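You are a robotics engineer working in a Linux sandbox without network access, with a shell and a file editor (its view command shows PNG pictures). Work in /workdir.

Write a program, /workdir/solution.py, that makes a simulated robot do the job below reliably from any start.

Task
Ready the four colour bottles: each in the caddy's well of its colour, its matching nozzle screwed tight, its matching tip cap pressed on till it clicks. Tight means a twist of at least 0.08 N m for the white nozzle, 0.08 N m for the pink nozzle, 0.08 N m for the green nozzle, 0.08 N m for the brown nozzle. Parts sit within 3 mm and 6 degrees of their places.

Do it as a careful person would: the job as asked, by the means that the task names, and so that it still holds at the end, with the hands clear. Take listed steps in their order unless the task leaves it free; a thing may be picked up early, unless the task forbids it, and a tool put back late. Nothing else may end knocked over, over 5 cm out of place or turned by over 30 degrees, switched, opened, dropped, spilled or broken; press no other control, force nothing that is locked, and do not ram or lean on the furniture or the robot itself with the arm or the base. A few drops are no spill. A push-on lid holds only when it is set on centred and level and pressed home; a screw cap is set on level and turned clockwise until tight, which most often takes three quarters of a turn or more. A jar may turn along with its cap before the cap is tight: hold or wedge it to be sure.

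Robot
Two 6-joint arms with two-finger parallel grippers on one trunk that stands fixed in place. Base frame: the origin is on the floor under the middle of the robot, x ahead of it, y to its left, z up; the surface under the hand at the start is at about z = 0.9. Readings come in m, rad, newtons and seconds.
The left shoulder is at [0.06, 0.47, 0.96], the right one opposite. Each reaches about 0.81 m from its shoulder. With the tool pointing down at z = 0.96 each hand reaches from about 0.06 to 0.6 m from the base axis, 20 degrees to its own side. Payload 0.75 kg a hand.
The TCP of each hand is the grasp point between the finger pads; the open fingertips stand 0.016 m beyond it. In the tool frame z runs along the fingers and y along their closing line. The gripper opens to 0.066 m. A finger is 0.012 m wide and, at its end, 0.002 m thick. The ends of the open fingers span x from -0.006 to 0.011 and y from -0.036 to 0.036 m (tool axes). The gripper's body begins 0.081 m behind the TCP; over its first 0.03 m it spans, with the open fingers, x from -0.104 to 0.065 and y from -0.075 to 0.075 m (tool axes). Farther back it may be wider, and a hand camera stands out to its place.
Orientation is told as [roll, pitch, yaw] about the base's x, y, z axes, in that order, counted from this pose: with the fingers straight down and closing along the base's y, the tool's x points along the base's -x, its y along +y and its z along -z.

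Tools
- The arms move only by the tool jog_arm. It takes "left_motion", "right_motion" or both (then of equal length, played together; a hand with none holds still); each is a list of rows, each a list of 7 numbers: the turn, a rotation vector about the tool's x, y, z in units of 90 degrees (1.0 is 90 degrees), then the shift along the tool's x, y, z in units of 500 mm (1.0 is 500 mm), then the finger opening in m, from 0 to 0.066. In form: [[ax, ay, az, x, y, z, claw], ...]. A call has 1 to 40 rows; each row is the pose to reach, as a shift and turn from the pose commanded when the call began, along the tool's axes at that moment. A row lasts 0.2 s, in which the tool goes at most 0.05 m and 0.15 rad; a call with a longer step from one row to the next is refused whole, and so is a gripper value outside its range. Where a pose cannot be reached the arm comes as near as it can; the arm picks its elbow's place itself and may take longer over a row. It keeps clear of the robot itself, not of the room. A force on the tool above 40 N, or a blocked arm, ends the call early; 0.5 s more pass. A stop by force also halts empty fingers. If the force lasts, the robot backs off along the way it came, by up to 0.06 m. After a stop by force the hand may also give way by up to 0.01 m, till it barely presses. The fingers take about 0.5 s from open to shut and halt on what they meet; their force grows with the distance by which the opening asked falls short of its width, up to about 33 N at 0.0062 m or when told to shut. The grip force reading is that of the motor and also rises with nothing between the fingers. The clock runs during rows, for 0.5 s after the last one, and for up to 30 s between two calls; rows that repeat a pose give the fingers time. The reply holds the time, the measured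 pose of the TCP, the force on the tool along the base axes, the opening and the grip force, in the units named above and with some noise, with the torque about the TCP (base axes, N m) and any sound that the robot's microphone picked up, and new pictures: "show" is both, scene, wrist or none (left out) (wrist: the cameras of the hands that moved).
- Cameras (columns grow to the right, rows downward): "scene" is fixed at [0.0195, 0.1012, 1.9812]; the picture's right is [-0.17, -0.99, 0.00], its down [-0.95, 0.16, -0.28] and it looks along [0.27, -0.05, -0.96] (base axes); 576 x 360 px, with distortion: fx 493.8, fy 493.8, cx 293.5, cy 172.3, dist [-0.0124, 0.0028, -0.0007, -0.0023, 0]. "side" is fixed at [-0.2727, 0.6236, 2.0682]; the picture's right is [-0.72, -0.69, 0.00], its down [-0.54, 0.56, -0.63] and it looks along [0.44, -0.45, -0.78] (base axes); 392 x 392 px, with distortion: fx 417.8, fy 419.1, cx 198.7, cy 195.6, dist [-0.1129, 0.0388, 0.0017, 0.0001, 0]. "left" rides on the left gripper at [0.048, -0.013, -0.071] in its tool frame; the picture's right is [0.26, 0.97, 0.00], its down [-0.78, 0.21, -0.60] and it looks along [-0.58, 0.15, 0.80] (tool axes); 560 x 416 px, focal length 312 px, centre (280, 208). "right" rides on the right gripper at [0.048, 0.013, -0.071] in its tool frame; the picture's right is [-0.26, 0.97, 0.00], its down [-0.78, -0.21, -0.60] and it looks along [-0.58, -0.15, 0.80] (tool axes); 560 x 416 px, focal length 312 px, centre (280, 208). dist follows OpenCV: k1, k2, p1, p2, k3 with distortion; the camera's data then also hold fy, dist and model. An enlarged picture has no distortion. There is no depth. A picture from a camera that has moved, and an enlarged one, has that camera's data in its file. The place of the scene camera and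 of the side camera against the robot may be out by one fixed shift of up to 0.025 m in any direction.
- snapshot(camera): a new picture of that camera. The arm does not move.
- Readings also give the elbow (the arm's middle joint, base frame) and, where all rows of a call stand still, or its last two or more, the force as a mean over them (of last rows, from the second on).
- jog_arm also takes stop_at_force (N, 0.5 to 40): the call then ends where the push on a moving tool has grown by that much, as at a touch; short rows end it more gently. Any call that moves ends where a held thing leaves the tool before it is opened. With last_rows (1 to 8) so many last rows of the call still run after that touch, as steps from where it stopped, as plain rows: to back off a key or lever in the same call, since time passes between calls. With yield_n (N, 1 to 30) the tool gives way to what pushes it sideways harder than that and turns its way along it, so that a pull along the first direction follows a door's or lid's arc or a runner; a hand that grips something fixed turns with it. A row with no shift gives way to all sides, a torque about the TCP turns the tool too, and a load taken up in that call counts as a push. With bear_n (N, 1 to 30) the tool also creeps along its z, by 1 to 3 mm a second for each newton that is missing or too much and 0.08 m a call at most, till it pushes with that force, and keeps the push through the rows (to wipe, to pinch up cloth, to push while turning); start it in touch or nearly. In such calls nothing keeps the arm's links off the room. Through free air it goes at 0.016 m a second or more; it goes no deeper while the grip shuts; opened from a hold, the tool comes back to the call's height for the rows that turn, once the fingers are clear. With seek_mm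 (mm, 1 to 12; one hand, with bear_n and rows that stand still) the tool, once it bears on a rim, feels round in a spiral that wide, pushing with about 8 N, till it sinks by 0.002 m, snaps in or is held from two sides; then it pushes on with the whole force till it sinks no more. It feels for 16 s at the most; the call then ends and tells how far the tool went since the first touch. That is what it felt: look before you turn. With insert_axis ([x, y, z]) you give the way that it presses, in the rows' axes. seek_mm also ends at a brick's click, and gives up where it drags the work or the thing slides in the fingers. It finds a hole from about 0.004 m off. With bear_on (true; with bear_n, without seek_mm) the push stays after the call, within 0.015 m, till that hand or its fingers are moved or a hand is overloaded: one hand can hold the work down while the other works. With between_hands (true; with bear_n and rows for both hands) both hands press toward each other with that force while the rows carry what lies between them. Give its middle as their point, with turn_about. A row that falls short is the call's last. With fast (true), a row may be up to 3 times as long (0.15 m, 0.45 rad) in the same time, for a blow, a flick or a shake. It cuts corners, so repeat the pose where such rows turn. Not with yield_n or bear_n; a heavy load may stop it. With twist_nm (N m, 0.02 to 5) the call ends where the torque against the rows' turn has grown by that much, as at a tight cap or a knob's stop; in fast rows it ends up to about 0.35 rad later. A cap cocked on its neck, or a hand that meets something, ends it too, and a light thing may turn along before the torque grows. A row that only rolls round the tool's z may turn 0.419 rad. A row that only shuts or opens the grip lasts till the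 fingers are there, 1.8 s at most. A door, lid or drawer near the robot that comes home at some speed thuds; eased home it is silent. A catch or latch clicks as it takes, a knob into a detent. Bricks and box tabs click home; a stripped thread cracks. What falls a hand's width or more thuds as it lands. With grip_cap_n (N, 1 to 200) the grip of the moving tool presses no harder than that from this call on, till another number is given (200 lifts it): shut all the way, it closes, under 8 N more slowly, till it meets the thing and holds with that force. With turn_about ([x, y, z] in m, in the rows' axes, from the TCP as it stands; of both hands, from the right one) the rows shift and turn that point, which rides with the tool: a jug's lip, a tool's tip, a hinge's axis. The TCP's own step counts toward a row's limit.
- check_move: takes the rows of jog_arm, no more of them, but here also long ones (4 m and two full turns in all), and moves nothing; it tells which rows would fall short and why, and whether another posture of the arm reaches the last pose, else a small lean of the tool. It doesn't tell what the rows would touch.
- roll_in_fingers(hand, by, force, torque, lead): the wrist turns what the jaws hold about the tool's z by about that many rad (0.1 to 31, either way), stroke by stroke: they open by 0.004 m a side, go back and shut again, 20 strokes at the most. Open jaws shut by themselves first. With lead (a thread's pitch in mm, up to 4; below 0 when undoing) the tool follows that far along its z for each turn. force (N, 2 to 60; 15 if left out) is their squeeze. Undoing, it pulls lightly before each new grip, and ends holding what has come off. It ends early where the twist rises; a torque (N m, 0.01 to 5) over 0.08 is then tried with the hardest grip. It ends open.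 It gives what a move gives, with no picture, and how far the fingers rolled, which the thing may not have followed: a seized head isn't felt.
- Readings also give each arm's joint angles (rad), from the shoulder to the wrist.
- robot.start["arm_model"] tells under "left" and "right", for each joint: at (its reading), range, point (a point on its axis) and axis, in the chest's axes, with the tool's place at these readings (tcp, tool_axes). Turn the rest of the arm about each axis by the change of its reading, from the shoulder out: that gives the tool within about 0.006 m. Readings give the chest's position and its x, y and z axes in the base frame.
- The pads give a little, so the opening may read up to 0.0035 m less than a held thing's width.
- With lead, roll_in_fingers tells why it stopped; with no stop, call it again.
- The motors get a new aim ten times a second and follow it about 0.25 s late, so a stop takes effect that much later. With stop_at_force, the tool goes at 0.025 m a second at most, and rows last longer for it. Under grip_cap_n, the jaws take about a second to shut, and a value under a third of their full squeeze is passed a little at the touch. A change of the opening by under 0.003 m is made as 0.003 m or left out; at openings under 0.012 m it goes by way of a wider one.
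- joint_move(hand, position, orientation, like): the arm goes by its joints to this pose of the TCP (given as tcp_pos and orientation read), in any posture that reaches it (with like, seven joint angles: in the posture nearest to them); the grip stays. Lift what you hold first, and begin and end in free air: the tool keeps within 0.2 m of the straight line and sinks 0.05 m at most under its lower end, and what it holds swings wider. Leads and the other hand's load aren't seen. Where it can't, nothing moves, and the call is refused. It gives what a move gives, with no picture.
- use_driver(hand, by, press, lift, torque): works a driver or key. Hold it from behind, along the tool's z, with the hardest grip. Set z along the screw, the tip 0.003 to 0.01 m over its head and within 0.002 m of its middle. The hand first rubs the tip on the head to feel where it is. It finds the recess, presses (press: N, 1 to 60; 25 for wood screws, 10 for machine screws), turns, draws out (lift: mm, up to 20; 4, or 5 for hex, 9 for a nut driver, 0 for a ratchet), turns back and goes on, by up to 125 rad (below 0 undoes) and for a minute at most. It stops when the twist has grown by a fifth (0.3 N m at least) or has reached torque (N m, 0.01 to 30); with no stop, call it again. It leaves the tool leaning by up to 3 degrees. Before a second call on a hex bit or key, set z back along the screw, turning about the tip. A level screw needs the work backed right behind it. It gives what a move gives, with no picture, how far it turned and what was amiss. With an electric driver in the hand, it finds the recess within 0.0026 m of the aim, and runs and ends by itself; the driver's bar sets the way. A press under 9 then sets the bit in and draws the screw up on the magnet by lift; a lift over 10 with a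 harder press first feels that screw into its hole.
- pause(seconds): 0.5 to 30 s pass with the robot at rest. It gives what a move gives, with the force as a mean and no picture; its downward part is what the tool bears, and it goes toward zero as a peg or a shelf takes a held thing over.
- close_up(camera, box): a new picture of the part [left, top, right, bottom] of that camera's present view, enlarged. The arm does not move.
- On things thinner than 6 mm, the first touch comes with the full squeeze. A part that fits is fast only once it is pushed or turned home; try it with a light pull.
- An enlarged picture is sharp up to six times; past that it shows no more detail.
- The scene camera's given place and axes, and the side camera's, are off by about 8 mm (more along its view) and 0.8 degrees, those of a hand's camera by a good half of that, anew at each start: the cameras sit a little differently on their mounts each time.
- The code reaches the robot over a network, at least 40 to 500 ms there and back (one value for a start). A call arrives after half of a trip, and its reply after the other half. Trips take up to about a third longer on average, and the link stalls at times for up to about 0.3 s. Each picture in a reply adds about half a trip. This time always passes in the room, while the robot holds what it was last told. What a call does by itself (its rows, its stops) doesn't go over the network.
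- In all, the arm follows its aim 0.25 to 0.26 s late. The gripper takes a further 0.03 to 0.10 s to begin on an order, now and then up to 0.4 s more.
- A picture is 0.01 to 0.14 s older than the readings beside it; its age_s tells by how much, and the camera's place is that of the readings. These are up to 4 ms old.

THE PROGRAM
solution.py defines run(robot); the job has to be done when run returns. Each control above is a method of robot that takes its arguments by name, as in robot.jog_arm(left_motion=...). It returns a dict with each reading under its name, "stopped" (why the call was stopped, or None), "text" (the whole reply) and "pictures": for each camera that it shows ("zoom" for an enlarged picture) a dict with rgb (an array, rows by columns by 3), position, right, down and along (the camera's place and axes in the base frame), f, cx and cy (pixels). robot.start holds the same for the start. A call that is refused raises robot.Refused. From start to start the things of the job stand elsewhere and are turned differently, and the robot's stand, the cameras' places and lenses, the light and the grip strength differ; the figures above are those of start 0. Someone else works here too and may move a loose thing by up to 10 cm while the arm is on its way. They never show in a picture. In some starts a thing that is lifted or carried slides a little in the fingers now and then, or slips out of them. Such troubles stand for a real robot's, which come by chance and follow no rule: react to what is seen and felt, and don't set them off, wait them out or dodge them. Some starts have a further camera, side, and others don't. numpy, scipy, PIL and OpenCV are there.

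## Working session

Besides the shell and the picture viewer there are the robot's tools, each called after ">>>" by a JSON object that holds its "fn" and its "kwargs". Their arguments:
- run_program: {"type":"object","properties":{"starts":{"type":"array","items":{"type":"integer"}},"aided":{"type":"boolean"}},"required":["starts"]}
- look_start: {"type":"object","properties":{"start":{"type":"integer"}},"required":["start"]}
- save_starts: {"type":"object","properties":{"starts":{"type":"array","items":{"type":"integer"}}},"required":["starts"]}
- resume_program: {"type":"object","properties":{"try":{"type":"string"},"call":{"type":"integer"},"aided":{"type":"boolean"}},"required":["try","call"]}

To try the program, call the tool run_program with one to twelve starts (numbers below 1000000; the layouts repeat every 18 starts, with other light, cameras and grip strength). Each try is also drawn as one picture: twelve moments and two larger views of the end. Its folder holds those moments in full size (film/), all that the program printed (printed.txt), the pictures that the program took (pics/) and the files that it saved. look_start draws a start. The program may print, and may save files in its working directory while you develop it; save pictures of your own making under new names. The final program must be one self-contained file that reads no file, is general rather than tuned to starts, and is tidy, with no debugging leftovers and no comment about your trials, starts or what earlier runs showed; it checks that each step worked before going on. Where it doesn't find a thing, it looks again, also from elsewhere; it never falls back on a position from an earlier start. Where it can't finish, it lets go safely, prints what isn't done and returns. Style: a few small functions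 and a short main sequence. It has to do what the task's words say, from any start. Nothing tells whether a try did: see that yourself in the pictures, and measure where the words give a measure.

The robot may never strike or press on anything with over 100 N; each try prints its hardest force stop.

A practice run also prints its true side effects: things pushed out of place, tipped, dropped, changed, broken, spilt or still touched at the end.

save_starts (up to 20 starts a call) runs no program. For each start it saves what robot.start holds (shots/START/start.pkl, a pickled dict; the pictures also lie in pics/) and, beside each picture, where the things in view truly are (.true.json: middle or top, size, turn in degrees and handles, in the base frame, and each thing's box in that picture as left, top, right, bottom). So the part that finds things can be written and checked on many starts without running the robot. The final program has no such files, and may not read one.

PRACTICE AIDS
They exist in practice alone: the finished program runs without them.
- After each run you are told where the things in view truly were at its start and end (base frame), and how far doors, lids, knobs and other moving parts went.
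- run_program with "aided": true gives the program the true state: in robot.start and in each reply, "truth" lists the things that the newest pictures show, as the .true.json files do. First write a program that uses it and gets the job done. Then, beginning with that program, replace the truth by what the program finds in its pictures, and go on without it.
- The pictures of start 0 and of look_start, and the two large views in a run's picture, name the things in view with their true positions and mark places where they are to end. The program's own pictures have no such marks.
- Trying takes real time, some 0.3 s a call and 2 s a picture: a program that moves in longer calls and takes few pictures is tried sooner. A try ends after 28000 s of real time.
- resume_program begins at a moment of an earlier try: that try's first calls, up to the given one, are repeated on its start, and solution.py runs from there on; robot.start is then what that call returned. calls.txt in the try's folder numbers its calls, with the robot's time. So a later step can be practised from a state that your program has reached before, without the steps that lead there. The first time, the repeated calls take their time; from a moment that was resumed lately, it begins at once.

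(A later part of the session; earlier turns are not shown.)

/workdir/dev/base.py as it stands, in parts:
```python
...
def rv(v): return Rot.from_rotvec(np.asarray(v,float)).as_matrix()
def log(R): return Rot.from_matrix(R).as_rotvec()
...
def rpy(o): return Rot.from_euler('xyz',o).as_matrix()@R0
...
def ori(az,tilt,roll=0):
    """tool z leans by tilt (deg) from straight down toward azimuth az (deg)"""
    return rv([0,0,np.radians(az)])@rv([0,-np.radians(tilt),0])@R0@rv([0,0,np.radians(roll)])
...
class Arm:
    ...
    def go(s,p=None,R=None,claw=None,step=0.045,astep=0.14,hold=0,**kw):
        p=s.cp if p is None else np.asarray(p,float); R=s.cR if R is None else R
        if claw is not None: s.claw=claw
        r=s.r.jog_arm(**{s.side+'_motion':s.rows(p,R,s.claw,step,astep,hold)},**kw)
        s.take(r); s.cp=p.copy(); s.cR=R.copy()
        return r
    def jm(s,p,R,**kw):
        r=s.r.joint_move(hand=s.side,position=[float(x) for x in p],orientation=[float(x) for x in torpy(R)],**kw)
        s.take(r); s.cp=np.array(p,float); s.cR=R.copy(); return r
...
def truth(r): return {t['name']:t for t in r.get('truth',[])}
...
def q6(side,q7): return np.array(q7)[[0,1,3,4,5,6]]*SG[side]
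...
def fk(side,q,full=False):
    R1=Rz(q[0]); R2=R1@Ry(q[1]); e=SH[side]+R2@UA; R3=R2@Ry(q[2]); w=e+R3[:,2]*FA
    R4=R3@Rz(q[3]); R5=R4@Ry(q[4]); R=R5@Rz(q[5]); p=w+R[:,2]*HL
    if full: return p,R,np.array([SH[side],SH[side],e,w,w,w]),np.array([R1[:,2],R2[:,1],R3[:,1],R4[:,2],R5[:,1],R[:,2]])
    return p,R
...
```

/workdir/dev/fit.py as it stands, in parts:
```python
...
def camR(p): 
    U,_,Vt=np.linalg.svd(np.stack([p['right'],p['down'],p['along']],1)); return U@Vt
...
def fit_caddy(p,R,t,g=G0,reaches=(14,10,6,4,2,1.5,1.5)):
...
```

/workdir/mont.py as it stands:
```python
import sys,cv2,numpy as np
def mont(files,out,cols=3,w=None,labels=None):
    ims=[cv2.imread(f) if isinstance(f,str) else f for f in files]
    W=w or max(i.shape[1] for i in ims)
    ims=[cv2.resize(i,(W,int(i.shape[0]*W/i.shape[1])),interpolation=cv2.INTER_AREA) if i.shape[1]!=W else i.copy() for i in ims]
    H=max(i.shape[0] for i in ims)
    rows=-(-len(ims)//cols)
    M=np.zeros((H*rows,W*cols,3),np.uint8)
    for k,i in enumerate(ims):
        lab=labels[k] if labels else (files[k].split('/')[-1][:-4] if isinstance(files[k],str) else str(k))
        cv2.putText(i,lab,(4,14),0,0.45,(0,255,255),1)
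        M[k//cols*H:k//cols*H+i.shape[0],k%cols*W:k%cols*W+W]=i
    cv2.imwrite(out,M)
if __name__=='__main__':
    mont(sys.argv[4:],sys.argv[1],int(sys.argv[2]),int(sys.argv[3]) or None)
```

>>> {"fn": "run_program", "kwargs": {"starts": [0,1,3], "aided": true}}

```text
start 0: the program ran to its end; ended at 384 s after 243 calls; force stops 0; side effects: none; picture: runs/004_start0/film.png
truly, at the start (base frame, m): colour caddy middle [0.389, -0.008, 0.921], turned -96.0 degrees; white squeeze bottle middle [0.4, 0.24, 0.967], turned -100.0 degrees; pink squeeze bottle middle [0.31, 0.24, 0.967], turned -92.0 degrees; green squeeze bottle middle [0.33, 0.321, 0.967], turned -7.0 degrees; brown squeeze bottle middle [0.4, 0.33, 0.967], turned -76.0 degrees; white nozzle middle [0.395, -0.31, 0.93], turned -90.0 degrees; pink nozzle middle [0.247, -0.298, 0.911], turned -168.0 degrees; green nozzle middle [0.324, -0.461, 0.915], turned 114.0 degrees; brown nozzle middle [0.387, -0.26, 0.93], turned -90.0 degrees; white tip cap middle [0.343, -0.282, 0.914], turned -55.0 degrees; pink tip cap middle [0.265, -0.093, 0.906], turned 117.0 degrees; green tip cap middle [0.478, -0.271, 0.906], turned 74.0 degrees; brown tip cap middle [0.315, -0.31, 0.917], turned -90.0 degrees; nozzle board middle [0.355, -0.285, 0.907], turned -90.0 degrees; digital scale tare button middle [0.544, 0.48, 0.919], slid to -0.0 (shut 0.0, open 0.002); bottle board middle [0.355, 0.285, 0.904], turned -90.0 degrees
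truly, at the end (base frame, m): colour caddy middle [0.389, -0.008, 0.921], turned -96.0 degrees; white squeeze bottle middle [0.4, 0.24, 0.967], turned -100.0 degrees; pink squeeze bottle middle [0.31, 0.24, 0.967], turned -92.0 degrees; green squeeze bottle middle [0.33, 0.321, 0.967], turned -7.0 degrees; brown squeeze bottle middle [0.4, 0.33, 0.967], turned -76.0 degrees; white nozzle middle [0.395, -0.31, 0.93], turned -90.0 degrees; pink nozzle middle [0.247, -0.298, 0.911], turned -168.0 degrees; green nozzle middle [0.324, -0.461, 0.915], turned 114.0 degrees; brown nozzle middle [0.387, -0.26, 0.93], turned -90.0 degrees; white tip cap middle [0.343, -0.282, 0.914], turned -55.0 degrees; pink tip cap middle [0.265, -0.093, 0.906], turned 117.0 degrees; green tip cap middle [0.478, -0.271, 0.906], turned 74.0 degrees; brown tip cap middle [0.315, -0.31, 0.917], turned -90.0 degrees; nozzle cap middle [0.554, -0.532, 1.061], turned -70.0 degrees; bottle board middle [0.355, 0.285, 0.904], turned -90.0 degrees; nozzle board middle [0.355, -0.285, 0.907], turned -90.0 degrees
truly, parts that move: digital scale tare button slides from 0 (shut) to 2 (open) mm: -0 at the start, -0 to -0 on the way, -0 at the end
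2 q [ 0.82  0.25  0.    1.21  0.03  1.18 -2.87] 
 t 308.5 p [0.3019 0.0411 1.1333] err [ 2.7  1.2 -9.9] rot [1.3 0.7 0.3] F [-2.6  2.6 -2.4] T [ 0.   -0.04 -0.04] w 0.066 g 0.1 q [0.89 0.31 0.   0.98 0.43 1.58 0.83] 
 t 312.0 p [0.364  0.1327 1.0937] err [  1.7  -3.3 -14.1] rot [1.4 1.3 0.2] F [ 3.1 -2.9  1.7] T [0.   0.04 0.01] w 0.066 g 0.0 q [ 0.86  0.26  0.    1.12 -0.06  1.64 -1.18] 
 t 323.1 p [0.2835 0.1763 1.0742] err [ 2.8  0.4 -9.4] rot [ 1.3  1.  -0. ] F [ 2.9 -2.6  0.6] T [ 0.02 -0.04  0.  ] w 0.066 g 0.0 q [ 0.88 -0.07  0.    1.61  0.07  1.44 -0.04] 
 t 326.9 p [0.3617 0.1098 1.1498] err [  0.8  -3.5 -13.2] rot [ 1.4  0.9 -0.8] F [ 2.1 -1.7  0.7] T [ 0.08 -0.01 -0.04] w 0.066 g 0.0 q [ 0.71 -0.12  0.    1.66  0.54  0.82  2.34] 
 t 332.0 p [0.3211 0.0473 1.1404] err [ 0.9  1.4 -9.3] rot [1.1 0.9 0.3] F [-1.4  3.1 -2.8] T [-0.05  0.03 -0.01] w 0.066 g 0.0 q [ 1.25  0.3   0.    1.04 -0.62  1.53 -1.66] 
 t 337.4 p [0.3828 0.0572 1.128 ] err [  1.1  -3.4 -16.4] rot [ 1.7  1.  -0.7] F [ 2.3 -2.3 -0.2] T [ 0.05 -0.02 -0.02] w 0.066 g 0.1 q [0.83 0.13 0.   1.35 0.25 0.98 2.98] 
 t 339.9 p [0.359  0.034  1.0815] err [ 0.8  1.7 -5.8] rot [0.5 0.7 0.5] F [-0.8  0.1  1.9] T [0.01 0.06 0.02] w 0.066 g 0.0 q [0.92 0.18 0.   1.4  0.18 0.95 2.47] 
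 t 343.3 p [0.2344 0.0909 1.1181] err [ 0.7  1.3 -7.7] rot [1.2 0.6 0.4] F [-0.3  1.4 -1.1] T [0.01 0.02 0.04] w 0.066 g 0.1 q [ 1.15  0.19  0.    1.13 -0.02  1.77  0.6 ] 
 t 354.6 p [0.2868 0.0718 1.1176] err [ -0.5  -2.5 -12.8] rot [ 1.9  0.8 -0.6] F [ 1.3 -2.4  0.4] T [ 0.05 -0.01 -0.04] w 0.066 g 0.1 q [ 0.97 -0.12  0.    1.7   0.27  0.83  1.63] 
 t 357.2 p [0.3728 0.1312 1.1046] err [  0.6  -1.7 -12.5] rot [ 1.3  0.8 -0.5] F [ 2.1 -2.1  1.7] T [ 0.02  0.   -0.04] w 0.066 g 0.0 q [ 0.68 -0.15  0.    1.86  0.62  0.64  2.32] 
 t 361.4 p [0.3528 0.0851 1.0752] err [ 0.4  2.3 -8.7] rot [1.2 1.  0.6] F [-2.4  3.1 -1.8] T [-0.03  0.01  0.03] w 0.066 g 0.1 q [ 0.99  0.36  0.    1.04 -0.18  1.61 -0.67] 
 t 364.9 p [0.338  0.0106 1.0721] err [  2.5  -1.1 -18.4] rot [1.8 1.1 0.8] F [ 0.6 -4.9  1.2] T [-0.01  0.04  0.04] w 0.066 g 0.1 q [ 1.17  0.34  0.    1.17 -0.41  1.24 -2.56] 
 t 369.5 p [0.2604 0.0727 1.1071] err [  0.   -4.  -12.8] rot [ 1.9  0.5 -0.8] F [ 1.4 -3.   1.9] T [ 0.01 -0.04 -0.06] w 0.066 g 0.1 q [1.08 0.11 0.   1.3  0.04 1.44 0.94] 
 t 372.8 p [0.3858 0.0164 1.0959] err [ -2.8   0.3 -11.3] rot [ 1.5  0.8 -0.4] F [-1.8  4.  -1.8] T [ 0.06  0.01 -0.03] w 0.066 g 0.0 q [0.93 0.35 0.   1.07 0.06 1.18 2.64]

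start 1: the program ran to its end; ended at 340 s after 243 calls; force stops 0; side effects: none; picture: runs/004_start1/film.png
truly, at the start (base frame, m): colour caddy middle [0.39, 0.0, 0.921], turned -90.0 degrees; white squeeze bottle middle [0.398, 0.238, 0.967], turned -103.0 degrees; pink squeeze bottle middle [0.308, 0.243, 0.967], turned -95.0 degrees; green squeeze bottle middle [0.309, 0.309, 0.967], turned -20.0 degrees; brown squeeze bottle middle [0.389, 0.331, 0.967], turned -71.0 degrees; white nozzle middle [0.398, -0.322, 0.93], turned -82.0 degrees; pink nozzle middle [0.382, -0.192, 0.923], turned -56.0 degrees; green nozzle middle [0.284, 0.09, 0.915], turned 98.0 degrees; brown nozzle middle [0.384, -0.273, 0.93], turned -82.0 degrees; white tip cap middle [0.348, -0.278, 0.914], turned -75.0 degrees; pink tip cap middle [0.316, -0.021, 0.906], turned -9.0 degrees; green tip cap middle [0.293, -0.151, 0.906], turned 123.0 degrees; brown tip cap middle [0.288, -0.322, 0.915], turned 49.0 degrees; nozzle board middle [0.355, -0.302, 0.907], turned -82.0 degrees; bottle board middle [0.355, 0.286, 0.904], turned -93.0 degrees; colour bottle leaflet middle [0.578, -0.007, 1.033], turned -86.0 degrees
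truly, at the end (base frame, m): colour caddy middle [0.39, 0.0, 0.921], turned -90.0 degrees; white squeeze bottle middle [0.398, 0.238, 0.967], turned -103.0 degrees; pink squeeze bottle middle [0.308, 0.243, 0.967], turned -95.0 degrees; green squeeze bottle middle [0.309, 0.309, 0.967], turned -20.0 degrees; brown squeeze bottle middle [0.389, 0.331, 0.967], turned -71.0 degrees; white nozzle middle [0.398, -0.322, 0.93], turned -82.0 degrees; pink nozzle middle [0.382, -0.192, 0.923], turned -56.0 degrees; green nozzle middle [0.284, 0.09, 0.915], turned 98.0 degrees; brown nozzle middle [0.384, -0.273, 0.93], turned -82.0 degrees; white tip cap middle [0.348, -0.278, 0.914], turned -75.0 degrees; pink tip cap middle [0.316, -0.021, 0.906], turned -9.0 degrees; green tip cap middle [0.293, -0.151, 0.906], turned 123.0 degrees; brown tip cap middle [0.288, -0.322, 0.915], turned 49.0 degrees; nozzle cap middle [0.554, -0.532, 1.061], turned -70.0 degrees; nozzle board middle [0.355, -0.302, 0.907], turned -82.0 degrees; bottle board middle [0.355, 0.286, 0.904], turned -93.0 degrees
1  0.23  0.    1.23  0.04  1.18 -2.89] 
 t 272.7 p [0.3027 0.0496 1.1335] err [ 2.5  1.7 -9.7] rot [1.3 0.5 0.1] F [-2.   4.6 -2.9] T [-0.04 -0.1  -0.03] w 0.066 g 0.1 q [0.87 0.29 0.   1.02 0.44 1.57 0.81] 
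 t 275.9 p [0.3647 0.1406 1.0944] err [  1.4  -3.4 -13.4] rot [ 1.2  1.3 -0.1] F [ 1.9 -2.6  0.4] T [-0.03  0.03 -0.02] w 0.066 g 0.1 q [ 0.85  0.24  0.    1.15 -0.05  1.63 -1.2 ] 
 t 285.6 p [0.284  0.1837 1.0755] err [ 2.3 -0.2 -8.1] rot [ 1.4  1.  -0.3] F [ 2.3 -1.7  0.8] T [ 0.08  0.01 -0.02] w 0.066 g 0.1 q [ 0.87 -0.08  0.    1.63  0.07  1.45 -0.06] 
 t 289.1 p [0.3626 0.1178 1.1506] err [  0.7  -3.5 -12.4] rot [ 1.5  0.9 -0.7] F [ 2.9 -2.8  1.2] T [ 0.08  0.01 -0.07] w 0.066 g 0.1 q [ 0.7  -0.13  0.    1.68  0.55  0.83  2.33] 
 t 293.8 p [0.3219 0.0545 1.1393] err [  0.7   0.6 -10.4] rot [1.  0.8 0.3] F [-1.5  4.1 -2.4] T [-0.06  0.02 -0.03] w 0.066 g 0.0 q [ 1.25  0.27  0.    1.09 -0.62  1.51 -1.65] 
 t 298.9 p [0.3838 0.065  1.1281] err [  1.1  -3.6 -16.3] rot [ 1.9  0.9 -0.8] F [ 2.7 -2.3  1. ] T [ 0.05 -0.02 -0.05] w 0.066 g 0.1 q [0.82 0.11 0.   1.37 0.25 0.98 2.96] 
 t 301.0 p [0.3609 0.0422 1.0819] err [ 1.7  1.9 -5.4] rot [0.5 0.7 0.5] F [ 0.6 -0.2  1.6] T [-0.01  0.05 -0.01] w 0.066 g 0.0 q [0.9  0.16 0.   1.42 0.18 0.95 2.45] 
 t 304.1 p [0.2353 0.0987 1.1159] err [ 0.6  1.1 -9.9] rot [1.4 0.8 0.4] F [-1.   2.  -2.9] T [-0.02 -0.01  0.06] w 0.066 g 0.0 q [ 1.14  0.17  0.    1.17 -0.02  1.75  0.58] 
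 t 313.9 p [0.2885 0.0794 1.1185] err [  0.2  -2.9 -11.9] rot [ 1.6  0.9 -0.2] F [ 1.1 -3.3  1.3] T [0.06 0.04 0.01] w 0.066 g 0.0 q [ 0.95 -0.14  0.    1.72  0.29  0.83  1.61] 
 t 316.2 p [0.3736 0.1383 1.1051] err [  0.4  -2.6 -12. ] rot [ 1.5  1.1 -0.7] F [ 2.1 -1.4  0. ] T [ 0.08  0.   -0.03] w 0.066 g 0.0 q [ 0.65 -0.16  0.    1.87  0.64  0.66  2.29] 
 t 320.1 p [0.3535 0.0932 1.0744] err [ 0.1  2.4 -9.5] rot [1.2 1.  0.5] F [-2.1  3.4 -1.6] T [-0.03  0.02  0.04] w 0.066 g 0.0 q [ 0.98  0.33  0.    1.08 -0.18  1.59 -0.68] 
 t 323.2 p [0.3386 0.0181 1.0731] err [  2.1  -1.6 -17.4] rot [1.6 0.9 0.5] F [ 2.4 -5.1  2. ] T [0.03 0.01 0.08] w 0.066 g 0.1 q [ 1.16  0.31  0.    1.21 -0.41  1.22 -2.57] 
 t 327.6 p [0.2613 0.0807 1.1076] err [ -0.1  -4.  -12.3] rot [ 1.5  0.5 -0.7] F [ 1.3 -3.8  1.3] T [-0.01 -0.06 -0.02] w 0.066 g 0.1 q [1.07 0.08 0.   1.34 0.05 1.43 0.93] 
 t 330.6 p [0.3869 0.0244 1.0952] err [ -2.7   0.3 -12. ] rot [ 1.4  0.8 -0.4] F [-3.1  2.7 -2.3] T [ 0.03  0.   -0.04] w 0.066 g 0.1 q [0.92 0.32 0.   1.11 0.07 1.16 2.62]

start 3: the program ran to its end; ended at 469 s after 243 calls; force stops 0; side effects: none; picture: runs/004_start3/film.png
truly, at the start (base frame, m): colour caddy middle [0.408, -0.085, 0.921], turned -93.0 degrees; white squeeze bottle middle [0.4, 0.14, 0.967], turned -100.0 degrees; pink squeeze bottle middle [0.31, 0.14, 0.967], turned -92.0 degrees; green squeeze bottle middle [0.31, 0.23, 0.967], turned -84.0 degrees; brown squeeze bottle middle [0.4, 0.23, 0.967], turned -76.0 degrees; white nozzle middle [0.384, -0.42, 0.93], turned -89.0 degrees; pink nozzle middle [0.487, -0.391, 0.915], turned -178.0 degrees; green nozzle middle [0.286, -0.179, 0.915], turned -122.0 degrees; brown nozzle middle [0.376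, -0.37, 0.93], turned -89.0 degrees; white tip cap middle [0.336, -0.366, 0.914], turned 92.0 degrees; pink tip cap middle [0.298, -0.106, 0.906], turned 144.0 degrees; green tip cap middle [0.42, -0.616, 0.906], turned -5.0 degrees; brown tip cap middle [0.331, -0.429, 0.914], turned 33.0 degrees; nozzle board middle [0.344, -0.395, 0.907], turned -89.0 degrees; digital scale tare button middle [0.544, 0.38, 0.919], slid to -0.0 (shut 0.0, open 0.002); digital scale middle [0.63, 0.435, 0.909], turned -90.0 degrees
truly, at the end (base frame, m): colour caddy middle [0.408, -0.085, 0.921], turned -93.0 degrees; white squeeze bottle middle [0.4, 0.14, 0.967], turned -100.0 degrees; pink squeeze bottle middle [0.31, 0.14, 0.967], turned -92.0 degrees; green squeeze bottle middle [0.31, 0.23, 0.967], turned -84.0 degrees; brown squeeze bottle middle [0.4, 0.23, 0.967], turned -76.0 degrees; white nozzle middle [0.384, -0.42, 0.93], turned -89.0 degrees; pink nozzle middle [0.487, -0.391, 0.915], turned -178.0 degrees; green nozzle middle [0.286, -0.179, 0.915], turned -122.0 degrees; brown nozzle middle [0.376, -0.37, 0.93], turned -89.0 degrees; white tip cap middle [0.336, -0.366, 0.914], turned 92.0 degrees; pink tip cap middle [0.298, -0.106, 0.906], turned 144.0 degrees; green tip cap middle [0.42, -0.616, 0.906], turned -5.0 degrees; brown tip cap middle [0.331, -0.429, 0.914], turned 33.0 degrees; nozzle board middle [0.344, -0.395, 0.907], turned -89.0 degrees; nozzle cap middle [0.554, -0.632, 1.061], turned -70.0 degrees; titanium dioxide bottle middle [0.554, -0.632, 0.975], turned -70.0 degrees
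truly, parts that move: digital scale tare button slides from 0 (shut) to 2 (open) mm: -0 at the start, -0 to -0 on the way, -0 at the end
  1.28 -0.17  1.37  0.48] 
 t 377.3 p [0.3123 0.0498 1.1187] err [  2.8  -1.8 -13.9] rot [1.3 0.9 0.7] F [ 0.9 -3.1  0.6] T [0.   0.04 0.06] w 0.0659 g 0.0 q [ 1.31  0.03  0.    1.67 -0.99  0.94 -1.9 ] 
 t 381.4 p [0.3645 0.0676 1.0932] err [-0.8 -0.3 -9.4] rot [ 1.4  0.6 -0.4] F [-2.8  3.  -2. ] T [ 0.03 -0.04 -0.01] w 0.0659 g 0.1 q [ 0.9   0.55  0.    0.66  0.05  1.85 -0.59] 
 t 397.8 p [ 0.3856 -0.0316  1.0896] err [  0.9  -3.8 -22.4] rot [ 2.   1.1 -0.3] F [ 4.2 -4.8  0.9] T [ 0.07 -0.05 -0.04] w 0.0659 g 0.1 q [0.86 0.44 0.   1.03 0.49 1.07 2.07] 
 t 400.9 p [ 0.3788 -0.0313  1.0823] err [  2.9   1.9 -12.8] rot [1.6 0.8 0. ] F [-0.5  1.8 -0.5] T [ 0.04  0.03 -0.05] w 0.0659 g 0.0 q [0.9  0.53 0.   0.85 0.34 1.27 2.45] 
 t 404.7 p [0.414  0.0677 1.1202] err [  3.9  -2.8 -19.4] rot [1.8 1.9 0.2] F [ 3.2 -2.   0. ] T [0.03 0.01 0.04] w 0.0659 g 0.1 q [0.56 0.45 0.   0.98 0.87 1.49 1.36] 
 t 408.8 p [0.3812 0.0909 1.1588] err [  4.1  -0.7 -14.5] rot [ 1.6  0.9 -0.2] F [ 3.1 -1.9  0.7] T [ 0.03  0.04 -0.04] w 0.0659 g 0.0 q [ 0.79 -0.08  0.    1.62  0.32  0.67  3.04] 
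 t 415.3 p [ 0.3273 -0.0227  1.0875] err [  1.1   0.8 -11.4] rot [1.1 0.8 0.4] F [0.  2.2 0. ] T [-0.03  0.09  0.05] w 0.0659 g 0.0 q [ 1.34  0.57  0.    0.87 -0.83  1.5  -1.85] 
 t 418.9 p [0.3925 0.0941 1.0957] err [ -0.6  -3.7 -16. ] rot [ 1.7  1.2 -0.2] F [ 2.1 -3.6  1.4] T [0.03 0.04 0.04] w 0.0659 g 0.0 q [ 0.94  0.25  0.    1.19 -0.25  1.34 -1.49] 
 t 435.1 p [0.269  0.001  1.0678] err [  2.1  -1.1 -15.8] rot [1.6 0.9 0. ] F [ 2.  -2.7  0.4] T [ 0.06  0.03 -0.02] w 0.0659 g 0.0 q [1.06 0.06 0.   1.67 0.38 0.66 0.96] 
 t 438.9 p [0.3587 0.0798 1.0774] err [ -1.6   1.2 -10.1] rot [1.1 1.1 0.2] F [-2.9  2.1 -0.7] T [ 0.01 -0.02  0.06] w 0.0659 g 0.1 q [0.71 0.26 0.   1.29 0.55 1.35 0.11] 
 t 442.9 p [0.3518 0.1516 1.106 ] err [  3.   -0.1 -10.8] rot [1.1 1.2 0.8] F [ 1.6 -2.7  0.6] T [-0.01  0.04  0.02] w 0.0659 g 0.0 q [ 0.95 -0.13  0.    1.7  -0.32  1.01 -1.4 ] 
 t 446.7 p [0.3495 0.0482 1.078 ] err [ -2.1   0.4 -10. ] rot [ 1.2  0.7 -0.4] F [-3.1  3.9 -2.4] T [-0.03 -0.05 -0.02] w 0.0659 g 0.0 q [ 0.95  0.34  0.    1.07  0.05  1.43 -0.27] 
 t 450.1 p [0.2947 0.0906 1.0841] err [  1.6  -1.9 -12.6] rot [1.4 1.2 0.4] F [ 1.4 -3.7  1.2] T [0.01 0.08 0.08] w 0.0659 g 0.1 q [ 1.19  0.12  0.    1.41 -0.4   1.38 -0.28] 
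 t 454.3 p [0.2611 0.0199 1.1285] err [ -0.6  -3.6 -15.2] rot [ 1.9  0.7 -0.7] F [ 1.1 -3.6  1.3] T [ 0.06 -0.04 -0.03] w 0.0659 g 0.0 q [1.09 0.04 0.   1.44 0.17 1.   1.52]
```

```bash
cd /workdir; head -3 runs/004_start0/printed.txt; cat > dev/an3.py <<'E'
import sys; sys.path.insert(0,'/workdir/dev'); sys.path.insert(0,'/workdir')
from fit import *
G=[.068,.0072,.0232,-.00194,-.0323,.0481,.017]
for run in sys.argv[1:]:
    st,V=pickle.load(open(f'runs/{run}/log.pkl','rb'))
    T=truth(st)['colour caddy']; c=np.array([*T['centre'][:2],.942]); Rw=rv([0,0,np.radians(T['yaw'])])
    out=[]; prev={'left':np.eye(3),'right':np.eye(3)}
    for side,r in V:
        p=r['pictures'][side]; C=camR(p); best=None
        for dx,dy in [(0,0)]+[(a,b) for a in (-.05,0,.05) for b in (-.05,0,.05)]:
            C2=prev[side]@C@rv([dx,dy,0])
            try: f=fit_caddy(p,C2.T@Rw,C2.T@(c-p['position']),G)
            except Exception: continue
            sc=f[2]/f[3][0].sum()
            if best is None or sc<best[0]: best=(sc,f)
            if best[1][2]<.2: break
        if best is None: continue
        R,t,e,(ok,q,n)=best[1]
        Ct=Rw@R.T; pt=c-Ct@t
        if e<.25 and ok.sum()>150:
            prev[side]=Ct@C.T
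            out.append(dict(side=side,Ct=Ct,pt=pt,C=C,pc=p['position'],q=q6(side,r[side+'_joint angles']),p=np.array(r[side+'_tcp_pos']),R=rpy(r[side+'_orientation']),F=r[side+'_wrist_force'],t=r['t']))
    print(run,len(out),len(V))
    pickle.dump(out,open(f'runs/{run}/poses.pkl','wb'))
E
time python3 dev/an3.py 004_start0 004_start1 004_start3
cat > dev/an4.py <<'E'
import sys; sys.path.insert(0,'/workdir/dev'); sys.path.insert(0,'/workdir')
from fit import *
D=[d for d in pickle.load(open(f'runs/004_start0/poses.pkl','rb')) if d['side']=='right']
for d in D[:32]:
    dR=d['Ct']@d['C'].T; tcpt=d['pt']+dR@(d['p']-d['pc'])
    print(d['t'],'rot',np.degrees(log(dR)).round(2),'dtcp',((tcpt-d['p'])*1e3).round(1),'q',d['q'].round(2),'fkerr',((fk('right',d['q'])[0]-d['p'])*1e3).round(1), (d['R'].T@(d['pc']-d['p'])*1e3).round(1))
E
python3 dev/an4.py
```

```text
[ 0.3026 -0.2893  1.1267] [ 0.3027 -0.2894  1.127 ] [ 0.6386 -0.156   1.5218  0.0017  1.7931  0.6369] [ 0.639 -0.155  1.522  0.002  1.794  0.637]
[0.3964 0.4697 1.1205] [0.3964 0.4698 1.1206] [-0.0018 -0.0457  1.4225  0.0021  1.7838  0.0036] [-0.002 -0.045  1.422  0.002  1.785  0.005]
 t 3.9 p [0.2428 0.0066 1.0898] err [ -1.9  -1.5 -10.2] rot [-1.5  0.6  0.3] F [-1.4 -4.  -1.4] T [-0.05  0.    0.02] w 0.066 g 0.0 q [ 1.24  0.3   0.    1.1  -0.1   1.39  1.5 ] 
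004_start0 119 120
004_start1 112 120
004_start3 118 120
3.9 rot [-0.12 -1.59  1.01] dtcp [-4.7  6.4  5.2] q [ 1.24  0.3   1.1  -0.1   1.39  1.5 ] fkerr [0.5 0.  0.2] [ 48.6  12.3 -71.1]
8.6 rot [-0.35 -3.07  1.24] dtcp [-0.1  3.4 10.6] q [ 1.15  0.32  1.16 -0.57  1.32 -2.17] fkerr [-0.1  0.  -0.4] [ 47.8  13.  -71.4]
11.9 rot [-1.6  -2.25  0.58] dtcp [-2.7 -1.7  3.7] q [ 0.9   0.16  1.24  0.06  1.61 -0.47] fkerr [ 0.2 -0.2 -0.3] [ 48.8  13.2 -71. ]
16.1 rot [-0.42 -2.37  0.81] dtcp [2.1 4.8 5.4] q [0.78 0.25 1.24 0.28 1.25 2.48] fkerr [0.4 0.3 0.1] [ 47.8  12.1 -71. ]
19.7 rot [-0.9 -1.9  1. ] dtcp [-4.9  2.6  3.8] q [ 1.2  -0.01  1.56 -0.16  1.35  0.46] fkerr [-0.   0.2 -0.3] [ 48.9  12.7 -71.1]
23.0 rot [-0.54 -2.44  0.82] dtcp [-0.8  4.2  6.3] q [ 0.77 -0.    1.49  0.4   0.98  2.21] fkerr [0.2 0.1 0.2] [ 47.7  12.2 -71.7]
25.1 rot [-0.57 -2.45  0.82] dtcp [-1.   4.2  6.5] q [0.77 0.01 1.48 0.4  0.98 2.21] fkerr [-0.5  0.4 -0.2] [ 47.5  12.3 -71.4]
27.1 rot [-0.56 -2.4   0.7 ] dtcp [-0.6  3.7  6.2] q [ 0.78 -0.02  1.5   0.4   0.98  2.22] fkerr [ 0.1 -0.  -0.3] [ 47.9  11.9 -71.4]
29.1 rot [-0.6  -2.49  0.8 ] dtcp [-1.3  3.9  6.5] q [ 0.77 -0.01  1.48  0.4   0.99  2.22] fkerr [ 0.  -0.4  0.3] [ 47.9  12.3 -71.4]
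31.3 rot [-0.56 -2.42  0.8 ] dtcp [-0.6  4.1  5.9] q [ 0.77 -0.01  1.5   0.4   0.98  2.21] fkerr [ 0.2 -0.1  0.6] [ 47.8  12.1 -71.6]
36.7 rot [-0.55 -2.88  0.85] dtcp [3.3 1.7 8. ] q [ 0.96  0.4   0.97 -0.26  1.52 -2.32] fkerr [-0.  -0.  -0.6] [ 47.1  13.5 -71.2]
40.1 rot [-1.73 -2.1   0.47] dtcp [-3.8 -0.9  4.2] q [ 0.85  0.27  1.03  0.05  1.82 -0.37] fkerr [ 0.   0.1 -0.2] [ 48.6  13.2 -70.9]
42.6 rot [-1.39 -2.62  0.61] dtcp [-2.4 -1.3  5.9] q [ 1.04  0.06  1.37 -0.29  1.5  -0.72] fkerr [0.3 0.  0.2] [ 48.6  13.3 -70.8]
45.8 rot [-0.51 -2.87  1.07] dtcp [2.  1.2 8. ] q [ 0.93  0.09  1.51 -0.22  0.95 -2.34] fkerr [-0.   0.2 -0. ] [ 47.5  13.  -71.5]
50.2 rot [-0.7  -1.54  0.53] dtcp [-4.3  3.   3.3] q [1.   0.19 1.07 0.22 1.67 0.82] fkerr [0.4 0.1 0.3] [ 48.5  12.5 -71. ]
52.8 rot [-0.33 -1.8   1.02] dtcp [-4.1  5.   4.8] q [1.   0.17 1.23 0.09 1.26 1.45] fkerr [ 0.2 -0.3  0.2] [ 48.3  12.2 -71.4]
54.8 rot [-0.35 -1.75  1.01] dtcp [-3.8  5.   5.1] q [1.   0.18 1.23 0.09 1.27 1.45] fkerr [-0.  -0.2 -0.3] [ 48.1  11.9 -71.4]
56.9 rot [-0.31 -1.71  1.01] dtcp [-3.9  4.9  5. ] q [1.01 0.15 1.24 0.09 1.26 1.46] fkerr [-0.6  0.6 -0.2] [ 48.6  12.3 -71.2]
58.9 rot [-0.38 -1.79  0.98] dtcp [-3.9  5.2  5.1] q [1.01 0.17 1.22 0.09 1.27 1.46] fkerr [-0.5  0.3  0.5] [ 48.4  12.1 -71.3]
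61.0 rot [-0.36 -1.78  1.  ] dtcp [-4.   5.4  5. ] q [1.01 0.17 1.24 0.09 1.26 1.45] fkerr [-0.6  0.3 -0.2] [ 48.4  11.9 -71.4]
63.6 rot [-0.59 -1.71  0.59] dtcp [-4.5  2.6  3.4] q [ 1.19  0.14  1.16 -0.04  1.76  0.62] fkerr [-0.3  0.2 -0. ] [ 49.1  12.7 -70.8]
67.1 rot [-1.41 -2.9   0.8 ] dtcp [ 0.5 -2.3  6. ] q [ 0.93 -0.12  1.69 -0.18  1.2  -1.32] fkerr [ 0.   0.  -0.1] [ 47.9  13.5 -71.1]
70.6 rot [-0.89 -1.59  0.87] dtcp [-5.   3.6  4.3] q [ 1.1   0.13  1.34 -0.13  1.43  0.68] fkerr [-0.4  0.3 -0.4] [ 48.7  12.2 -71.3]
74.3 rot [ 0.23 -2.05  1.21] dtcp [-2.2  9.5  8.8] q [ 1.33  0.57  0.76 -0.59  1.59  2.81] fkerr [-0.1 -0.2  0.4] [ 47.4  12.5 -71.4]
80.3 rot [-0.2  -2.78  0.61] dtcp [3.8 2.7 7.2] q [ 0.99  0.56  0.69 -0.17  1.64 -2.6 ] fkerr [-0.   0.2 -0.4] [ 47.   13.2 -71. ]
83.5 rot [ 0.04 -2.61  1.81] dtcp [-4.4  5.9 12. ] q [ 1.28 -0.09  1.73 -0.87  0.83 -2.53] fkerr [-0.5  0.1  0.2] [ 47.4  12.8 -72. ]
85.5 rot [-0.02 -2.54  1.8 ] dtcp [-4.4  5.9 12. ] q [ 1.27 -0.1   1.73 -0.87  0.82 -2.54] fkerr [ 0.1 -0.1  0. ] [ 47.9  12.6 -71.5]
87.6 rot [ 0.05 -2.63  1.8 ] dtcp [-4.5  5.6 12. ] q [ 1.28 -0.11  1.74 -0.88  0.82 -2.53] fkerr [0.1 0.1 0.3] [ 47.6  12.5 -71.3]
89.7 rot [ 0.07 -2.61  1.79] dtcp [-4.4  5.5 11.9] q [ 1.28 -0.11  1.73 -0.87  0.83 -2.54] fkerr [-0.1 -0.1  0.6] [ 47.7  12.6 -71.9]
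91.7 rot [ 0.05 -2.68  1.8 ] dtcp [-4.6  5.7 11.6] q [ 1.28 -0.11  1.74 -0.87  0.82 -2.53] fkerr [-0.3  0.6 -0.2] [ 47.6  12.6 -71.8]
96.8 rot [-0.41 -1.86  1.75] dtcp [-6.6  6.1  6.3] q [ 1.14 -0.25  1.97 -0.12  0.69  1.61] fkerr [ 0.  -0.2  0.1] [ 48.2  12.2 -71.5]
102.0 rot [-0.61 -3.08  0.53] dtcp [2.2 1.1 7.6] q [ 0.86  0.18  1.16 -0.06  1.25 -2.69] fkerr [ 0.8 -0.3 -0.4] [ 47.7  12.9 -71.4]
real	0m47.349s
user	0m46.382s
sys	0m1.044s
```

```bash
cd /workdir; cat > dev/an5.py <<'E'
import sys; sys.path.insert(0,'/workdir/dev'); sys.path.insert(0,'/workdir')
from fit import *
def gtorque(side,q):
    p,R,P,A=fk(side,q,True)
    e,w=P[2],P[3]
    coms=[((P[0]+e)/2+(e-P[0])*.2,.8,1),((e+w)/2,.75,2),(w+R@[-.01,0,.08],.7,5)]
    t=np.zeros(6)
    for c,m,j in coms:
        for k in range(j+1): t[k]+=A[k]@np.cross(c-P[k],[0,0,-9.81*m])
    return t
def feats(d,kind):
    side=d['side']; p,R,P,A=fk(side,d['q'],True); pc=d['pc']
    J=np.array([np.r_[a,np.cross(a,pc-o)] for a,o in zip(A,P)]).T
    cols={}
    for k in range(6): cols[f'off{k}']=J[:,k]
    g=gtorque(side,d['q'])
    if 'g' in kind:
        for k in (1,2,3,4): cols[f'sag{k}']=J[:,k]*g[k]
    if 'b' in kind:
        for k in (3,4): cols[f'bl{k}']=J[:,k]*np.tanh(g[k]/.05)
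    if 's' in kind:
        for k in range(6): cols[f'sin{k}']=J[:,k]*np.sin(d['q'][k]); cols[f'cos{k}']=J[:,k]*np.cos(d['q'][k])
    if 'l' in kind:
        for k in range(6): cols[f'lin{k}']=J[:,k]*d['q'][k]
    for k in range(3):
        cols[f'camr{k}']=np.r_[R[:,k],0,0,0]; cols[f'camt{k}']=np.r_[0,0,0,R[:,k]]
        cols[f'baset{k}']=np.r_[0,0,0,np.eye(3)[k]]
        if 'B' in kind and k<2: cols[f'baser{k}']=np.r_[np.eye(3)[k],np.cross(np.eye(3)[k],pc-P[0])]
    return cols
if __name__=='__main__':
  for run in ('004_start0','004_start1','004_start3'):
    for side in ('right','left'):
        D=[d for d in pickle.load(open(f'runs/{run}/poses.pkl','rb')) if d['side']==side]
        y=np.concatenate([np.r_[log(d['Ct']@d['C'].T),d['pt']-d['pc']] for d in D])
        W=np.tile([1,1,1,4,4,4.],len(D))
        for kind in ('','g','gB','gb','gl','gs'):
            F=[feats(d,kind) for d in D]; names=list(F[0]); X=np.vstack([np.array(list(f.values())).T for f in F])
            w=W.copy()
            for it in range(5):
                x=np.linalg.solve((X*w[:,None]).T@(X*w[:,None])+1e-4*np.eye(X.shape[1]),(X*w[:,None]).T@(y*w))
                r=(y-X@x); w=W/np.sqrt(1+(r*W/.004)**2)
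            r=r.reshape(-1,6)
            print(run,side,kind.ljust(3),'rot %.3f deg pos %.2f mm'%(np.degrees(np.median(np.linalg.norm(r[:,:3],axis=1))),1e3*np.median(np.linalg.norm(r[:,3:],axis=1))))
            if kind=='g': print('     ',' '.join('%s %.2f'%(n,v*1e3 if n[-2]=='t' else np.degrees(v)) for n,v in zip(names,x)))
E
python3 dev/an5.py
```

```text
004_start0 right     rot 0.148 deg pos 0.86 mm
004_start0 right g   rot 0.127 deg pos 0.77 mm
      off0 0.41 off1 -0.40 off2 -0.06 off3 -2.13 off4 -0.56 off5 6.18 sag1 0.03 sag2 0.03 sag3 0.42 sag4 -0.02 camr0 0.20 camt0 5.09 baset0 -3.71 camr1 0.78 camt1 -3.37 baset1 4.16 camr2 -6.87 camt2 -3.88 baset2 -0.38
004_start0 right gB  rot 0.116 deg pos 0.63 mm
004_start0 right gb  rot 0.131 deg pos 0.76 mm
004_start0 right gl  rot 0.119 deg pos 0.74 mm
004_start0 right gs  rot 0.115 deg pos 0.74 mm
004_start0 left     rot 0.141 deg pos 0.91 mm
004_start0 left g   rot 0.117 deg pos 0.96 mm
      off0 -0.18 off1 -0.17 off2 0.35 off3 0.07 off4 -2.92 off5 4.13 sag1 0.02 sag2 -0.04 sag3 -0.56 sag4 0.07 camr0 0.27 camt0 -8.25 baset0 -6.97 camr1 -0.26 camt1 -2.55 baset1 0.91 camr2 -4.55 camt2 6.71 baset2 -1.21
004_start0 left gB  rot 0.116 deg pos 0.61 mm
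004_start0 left gb  rot 0.121 deg pos 0.95 mm
004_start0 left gl  rot 0.114 deg pos 0.94 mm
004_start0 left gs  rot 0.110 deg pos 0.87 mm
004_start1 right     rot 0.125 deg pos 0.62 mm
004_start1 right g   rot 0.116 deg pos 0.57 mm
      off0 0.03 off1 -0.58 off2 0.40 off3 -0.25 off4 0.36 off5 -2.32 sag1 0.03 sag2 -0.08 sag3 0.43 sag4 0.34 camr0 -0.16 camt0 -2.43 baset0 1.27 camr1 -0.08 camt1 -0.74 baset1 2.57 camr2 0.75 camt2 0.03 baset2 -0.86
004_start1 right gB  rot 0.103 deg pos 0.56 mm
004_start1 right gb  rot 0.099 deg pos 0.61 mm
004_start1 right gl  rot 0.110 deg pos 0.59 mm
004_start1 right gs  rot 0.100 deg pos 0.59 mm
004_start1 left     rot 0.159 deg pos 0.74 mm
004_start1 left g   rot 0.136 deg pos 0.68 mm
      off0 -0.47 off1 -1.01 off2 1.31 off3 0.40 off4 -1.51 off5 -5.50 sag1 0.03 sag2 -0.30 sag3 0.64 sag4 1.00 camr0 -0.63 camt0 9.66 baset0 -1.63 camr1 0.05 camt1 -1.88 baset1 0.65 camr2 3.57 camt2 -2.41 baset2 -2.17
004_start1 left gB  rot 0.119 deg pos 0.60 mm
004_start1 left gb  rot 0.125 deg pos 0.68 mm
004_start1 left gl  rot 0.124 deg pos 0.62 mm
004_start1 left gs  rot 0.120 deg pos 0.61 mm
004_start3 right     rot 0.165 deg pos 1.22 mm
004_start3 right g   rot 0.140 deg pos 0.89 mm
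      off0 1.75 off1 -0.49 off2 -1.22 off3 -5.13 off4 0.51 off5 1.72 sag1 0.08 sag2 0.32 sag3 0.60 sag4 -0.44 camr0 -0.43 camt0 8.54 baset0 2.27 camr1 -0.10 camt1 -5.54 baset1 4.30 camr2 -7.76 camt2 -5.81 baset2 -0.31
004_start3 right gB  rot 0.113 deg pos 0.78 mm
004_start3 right gb  rot 0.139 deg pos 0.89 mm
004_start3 right gl  rot 0.122 deg pos 0.86 mm
004_start3 right gs  rot 0.114 deg pos 0.78 mm
004_start3 left     rot 0.089 deg pos 0.63 mm
004_start3 left g   rot 0.087 deg pos 0.62 mm
      off0 0.86 off1 -0.33 off2 0.23 off3 -2.04 off4 -0.25 off5 -1.81 sag1 -0.01 sag2 0.04 sag3 -0.31 sag4 -0.19 camr0 0.22 camt0 -2.30 baset0 -1.60 camr1 -0.33 camt1 6.33 baset1 -0.04 camr2 1.27 camt2 4.37 baset2 -1.69
004_start3 left gB  rot 0.080 deg pos 0.49 mm
004_start3 left gb  rot 0.088 deg pos 0.63 mm
004_start3 left gl  rot 0.087 deg pos 0.65 mm
004_start3 left gs  rot 0.082 deg pos 0.66 mm
```

```bash
cd /workdir; cat > solution.py <<'E'
import sys; sys.path.insert(0,'/workdir/dev')
from base import *
def run(robot):
    L=[]; A=Arm(robot,'right',L); B=Arm(robot,'left',L)
    V=[]
    for X,sg in ((A,1),(B,-1)):
        X.jm([0.30,-0.55*sg,1.08],ori(0,0))
        for w in (0.066,0.05,0.035,0.02):
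            r=X.go(claw=w,hold=3,show='wrist'); V.append((X.side,X.w,r['pictures'][X.side]))
            r=robot.close_up(camera=X.side,box=[160,100,420,293]); V.append((X.side,X.w,r['pictures']['zoom']))
    pickle.dump(V,open('log.pkl','wb'))
    if robot.start['left_tcp_pos'][1]<.4: return
    B.jm([0.30,0.2,1.2],ori(0,0),); B.go(claw=.066)
    A.go(claw=.045)
    A.jm([0.30,-0.03,1.2],ori(60,80))
    for k,(p,R) in enumerate([([.3,.12,1.22],ori(-90,60)),([.25,.13,1.3],ori(-70,30)),([.22,.13,1.2],ori(-60,60))]):
        try: B.jm(p,R); robot.snapshot(camera='left')
        except robot.Refused as e: print(e)
E
```

```text
(no output)
```

>>> {"fn": "run_program", "kwargs": {"starts": [0]}}

```text
start 0: the program ran to its end; ended at 34 s after 28 calls; force stops 0; side effects: none; picture: runs/005_start0/film.png
truly, at the start (base frame, m): colour caddy middle [0.389, -0.008, 0.921], turned -96.0 degrees; white squeeze bottle middle [0.4, 0.24, 0.967], turned -100.0 degrees; pink squeeze bottle middle [0.31, 0.24, 0.967], turned -92.0 degrees; green squeeze bottle middle [0.33, 0.321, 0.967], turned -7.0 degrees; brown squeeze bottle middle [0.4, 0.33, 0.967], turned -76.0 degrees; white nozzle middle [0.395, -0.31, 0.93], turned -90.0 degrees; pink nozzle middle [0.247, -0.298, 0.911], turned -168.0 degrees; green nozzle middle [0.324, -0.461, 0.915], turned 114.0 degrees; brown nozzle middle [0.387, -0.26, 0.93], turned -90.0 degrees; white tip cap middle [0.343, -0.282, 0.914], turned -55.0 degrees; pink tip cap middle [0.265, -0.093, 0.906], turned 117.0 degrees; green tip cap middle [0.478, -0.271, 0.906], turned 74.0 degrees; brown tip cap middle [0.315, -0.31, 0.917], turned -90.0 degrees; nozzle board middle [0.355, -0.285, 0.907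], turned -90.0 degrees; digital scale tare button middle [0.544, 0.48, 0.919], slid to -0.0 (shut 0.0, open 0.002); bottle board middle [0.355, 0.285, 0.904], turned -90.0 degrees
truly, at the end (base frame, m): colour caddy middle [0.389, -0.008, 0.921], turned -96.0 degrees; white squeeze bottle middle [0.4, 0.24, 0.967], turned -100.0 degrees; pink squeeze bottle middle [0.31, 0.24, 0.967], turned -92.0 degrees; green squeeze bottle middle [0.33, 0.321, 0.967], turned -7.0 degrees; brown squeeze bottle middle [0.4, 0.33, 0.967], turned -76.0 degrees; white nozzle middle [0.395, -0.31, 0.93], turned -90.0 degrees; pink nozzle middle [0.247, -0.298, 0.911], turned -168.0 degrees; green nozzle middle [0.324, -0.461, 0.915], turned 114.0 degrees; brown nozzle middle [0.387, -0.26, 0.93], turned -90.0 degrees; white tip cap middle [0.343, -0.282, 0.914], turned -55.0 degrees; pink tip cap middle [0.265, -0.093, 0.906], turned 117.0 degrees; green tip cap middle [0.478, -0.271, 0.906], turned 74.0 degrees; colour bottle leaflet middle [0.585, 0.013, 1.033], turned -89.0 degrees; bottle board middle [0.355, 0.285, 0.904], turned -90.0 degrees; nozzle board middle [0.355, -0.285, 0.907], turned -90.0 degrees
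truly, parts that move: digital scale tare button slides from 0 (shut) to 2 (open) mm: -0 at the start, -0 to -0 on the way, -0 at the end
```

```bash
cd /workdir; ls runs/005_start0/pics/*.png | tr '\n' ' '; python3 -c "
import pickle,cv2,numpy as np,glob
from mont import mont
V=pickle.load(open('runs/005_start0/log.pkl','rb'))
g=lambda im:(255*(im/255.)**.55).astype(np.uint8)
ims=[g(V[k][2]['rgb'][:,:,::-1]) for k in (0,4,5,8,12,13)]
fs=sorted(glob.glob('runs/005_start0/pics/*left.png'))[-3:]
ims+=[g(cv2.imread(f)) for f in fs]
mont(ims,'v/a.png',3)
print([(v[0],v[1],v[2]['f'],v[2]['cx'],v[2]['cy'],v[2]['rgb'].shape) for v in V[:2]])
"
```

```text
runs/005_start0/pics/000_left.png runs/005_start0/pics/000_right.png runs/005_start0/pics/000_scene.png runs/005_start0/pics/000_side.png runs/005_start0/pics/002_right.png runs/005_start0/pics/003_zoom.png runs/005_start0/pics/004_right.png runs/005_start0/pics/006_zoom.png runs/005_start0/pics/007_right.png runs/005_start0/pics/008_zoom.png runs/005_start0/pics/009_right.png runs/005_start0/pics/010_zoom.png runs/005_start0/pics/013_left.png runs/005_start0/pics/014_zoom.png runs/005_start0/pics/015_left.png runs/005_start0/pics/016_zoom.png runs/005_start0/pics/017_left.png runs/005_start0/pics/019_zoom.png runs/005_start0/pics/020_left.png runs/005_start0/pics/021_zoom.png runs/005_start0/pics/029_left.png runs/005_start0/pics/031_left.png runs/005_start0/pics/033_left.png [('right', 0.066, 312.4, 280.0, 208.0, (416, 560, 3)), ('right', 0.066, 672.9, 258.5, 232.8, (416, 560, 3))]
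```

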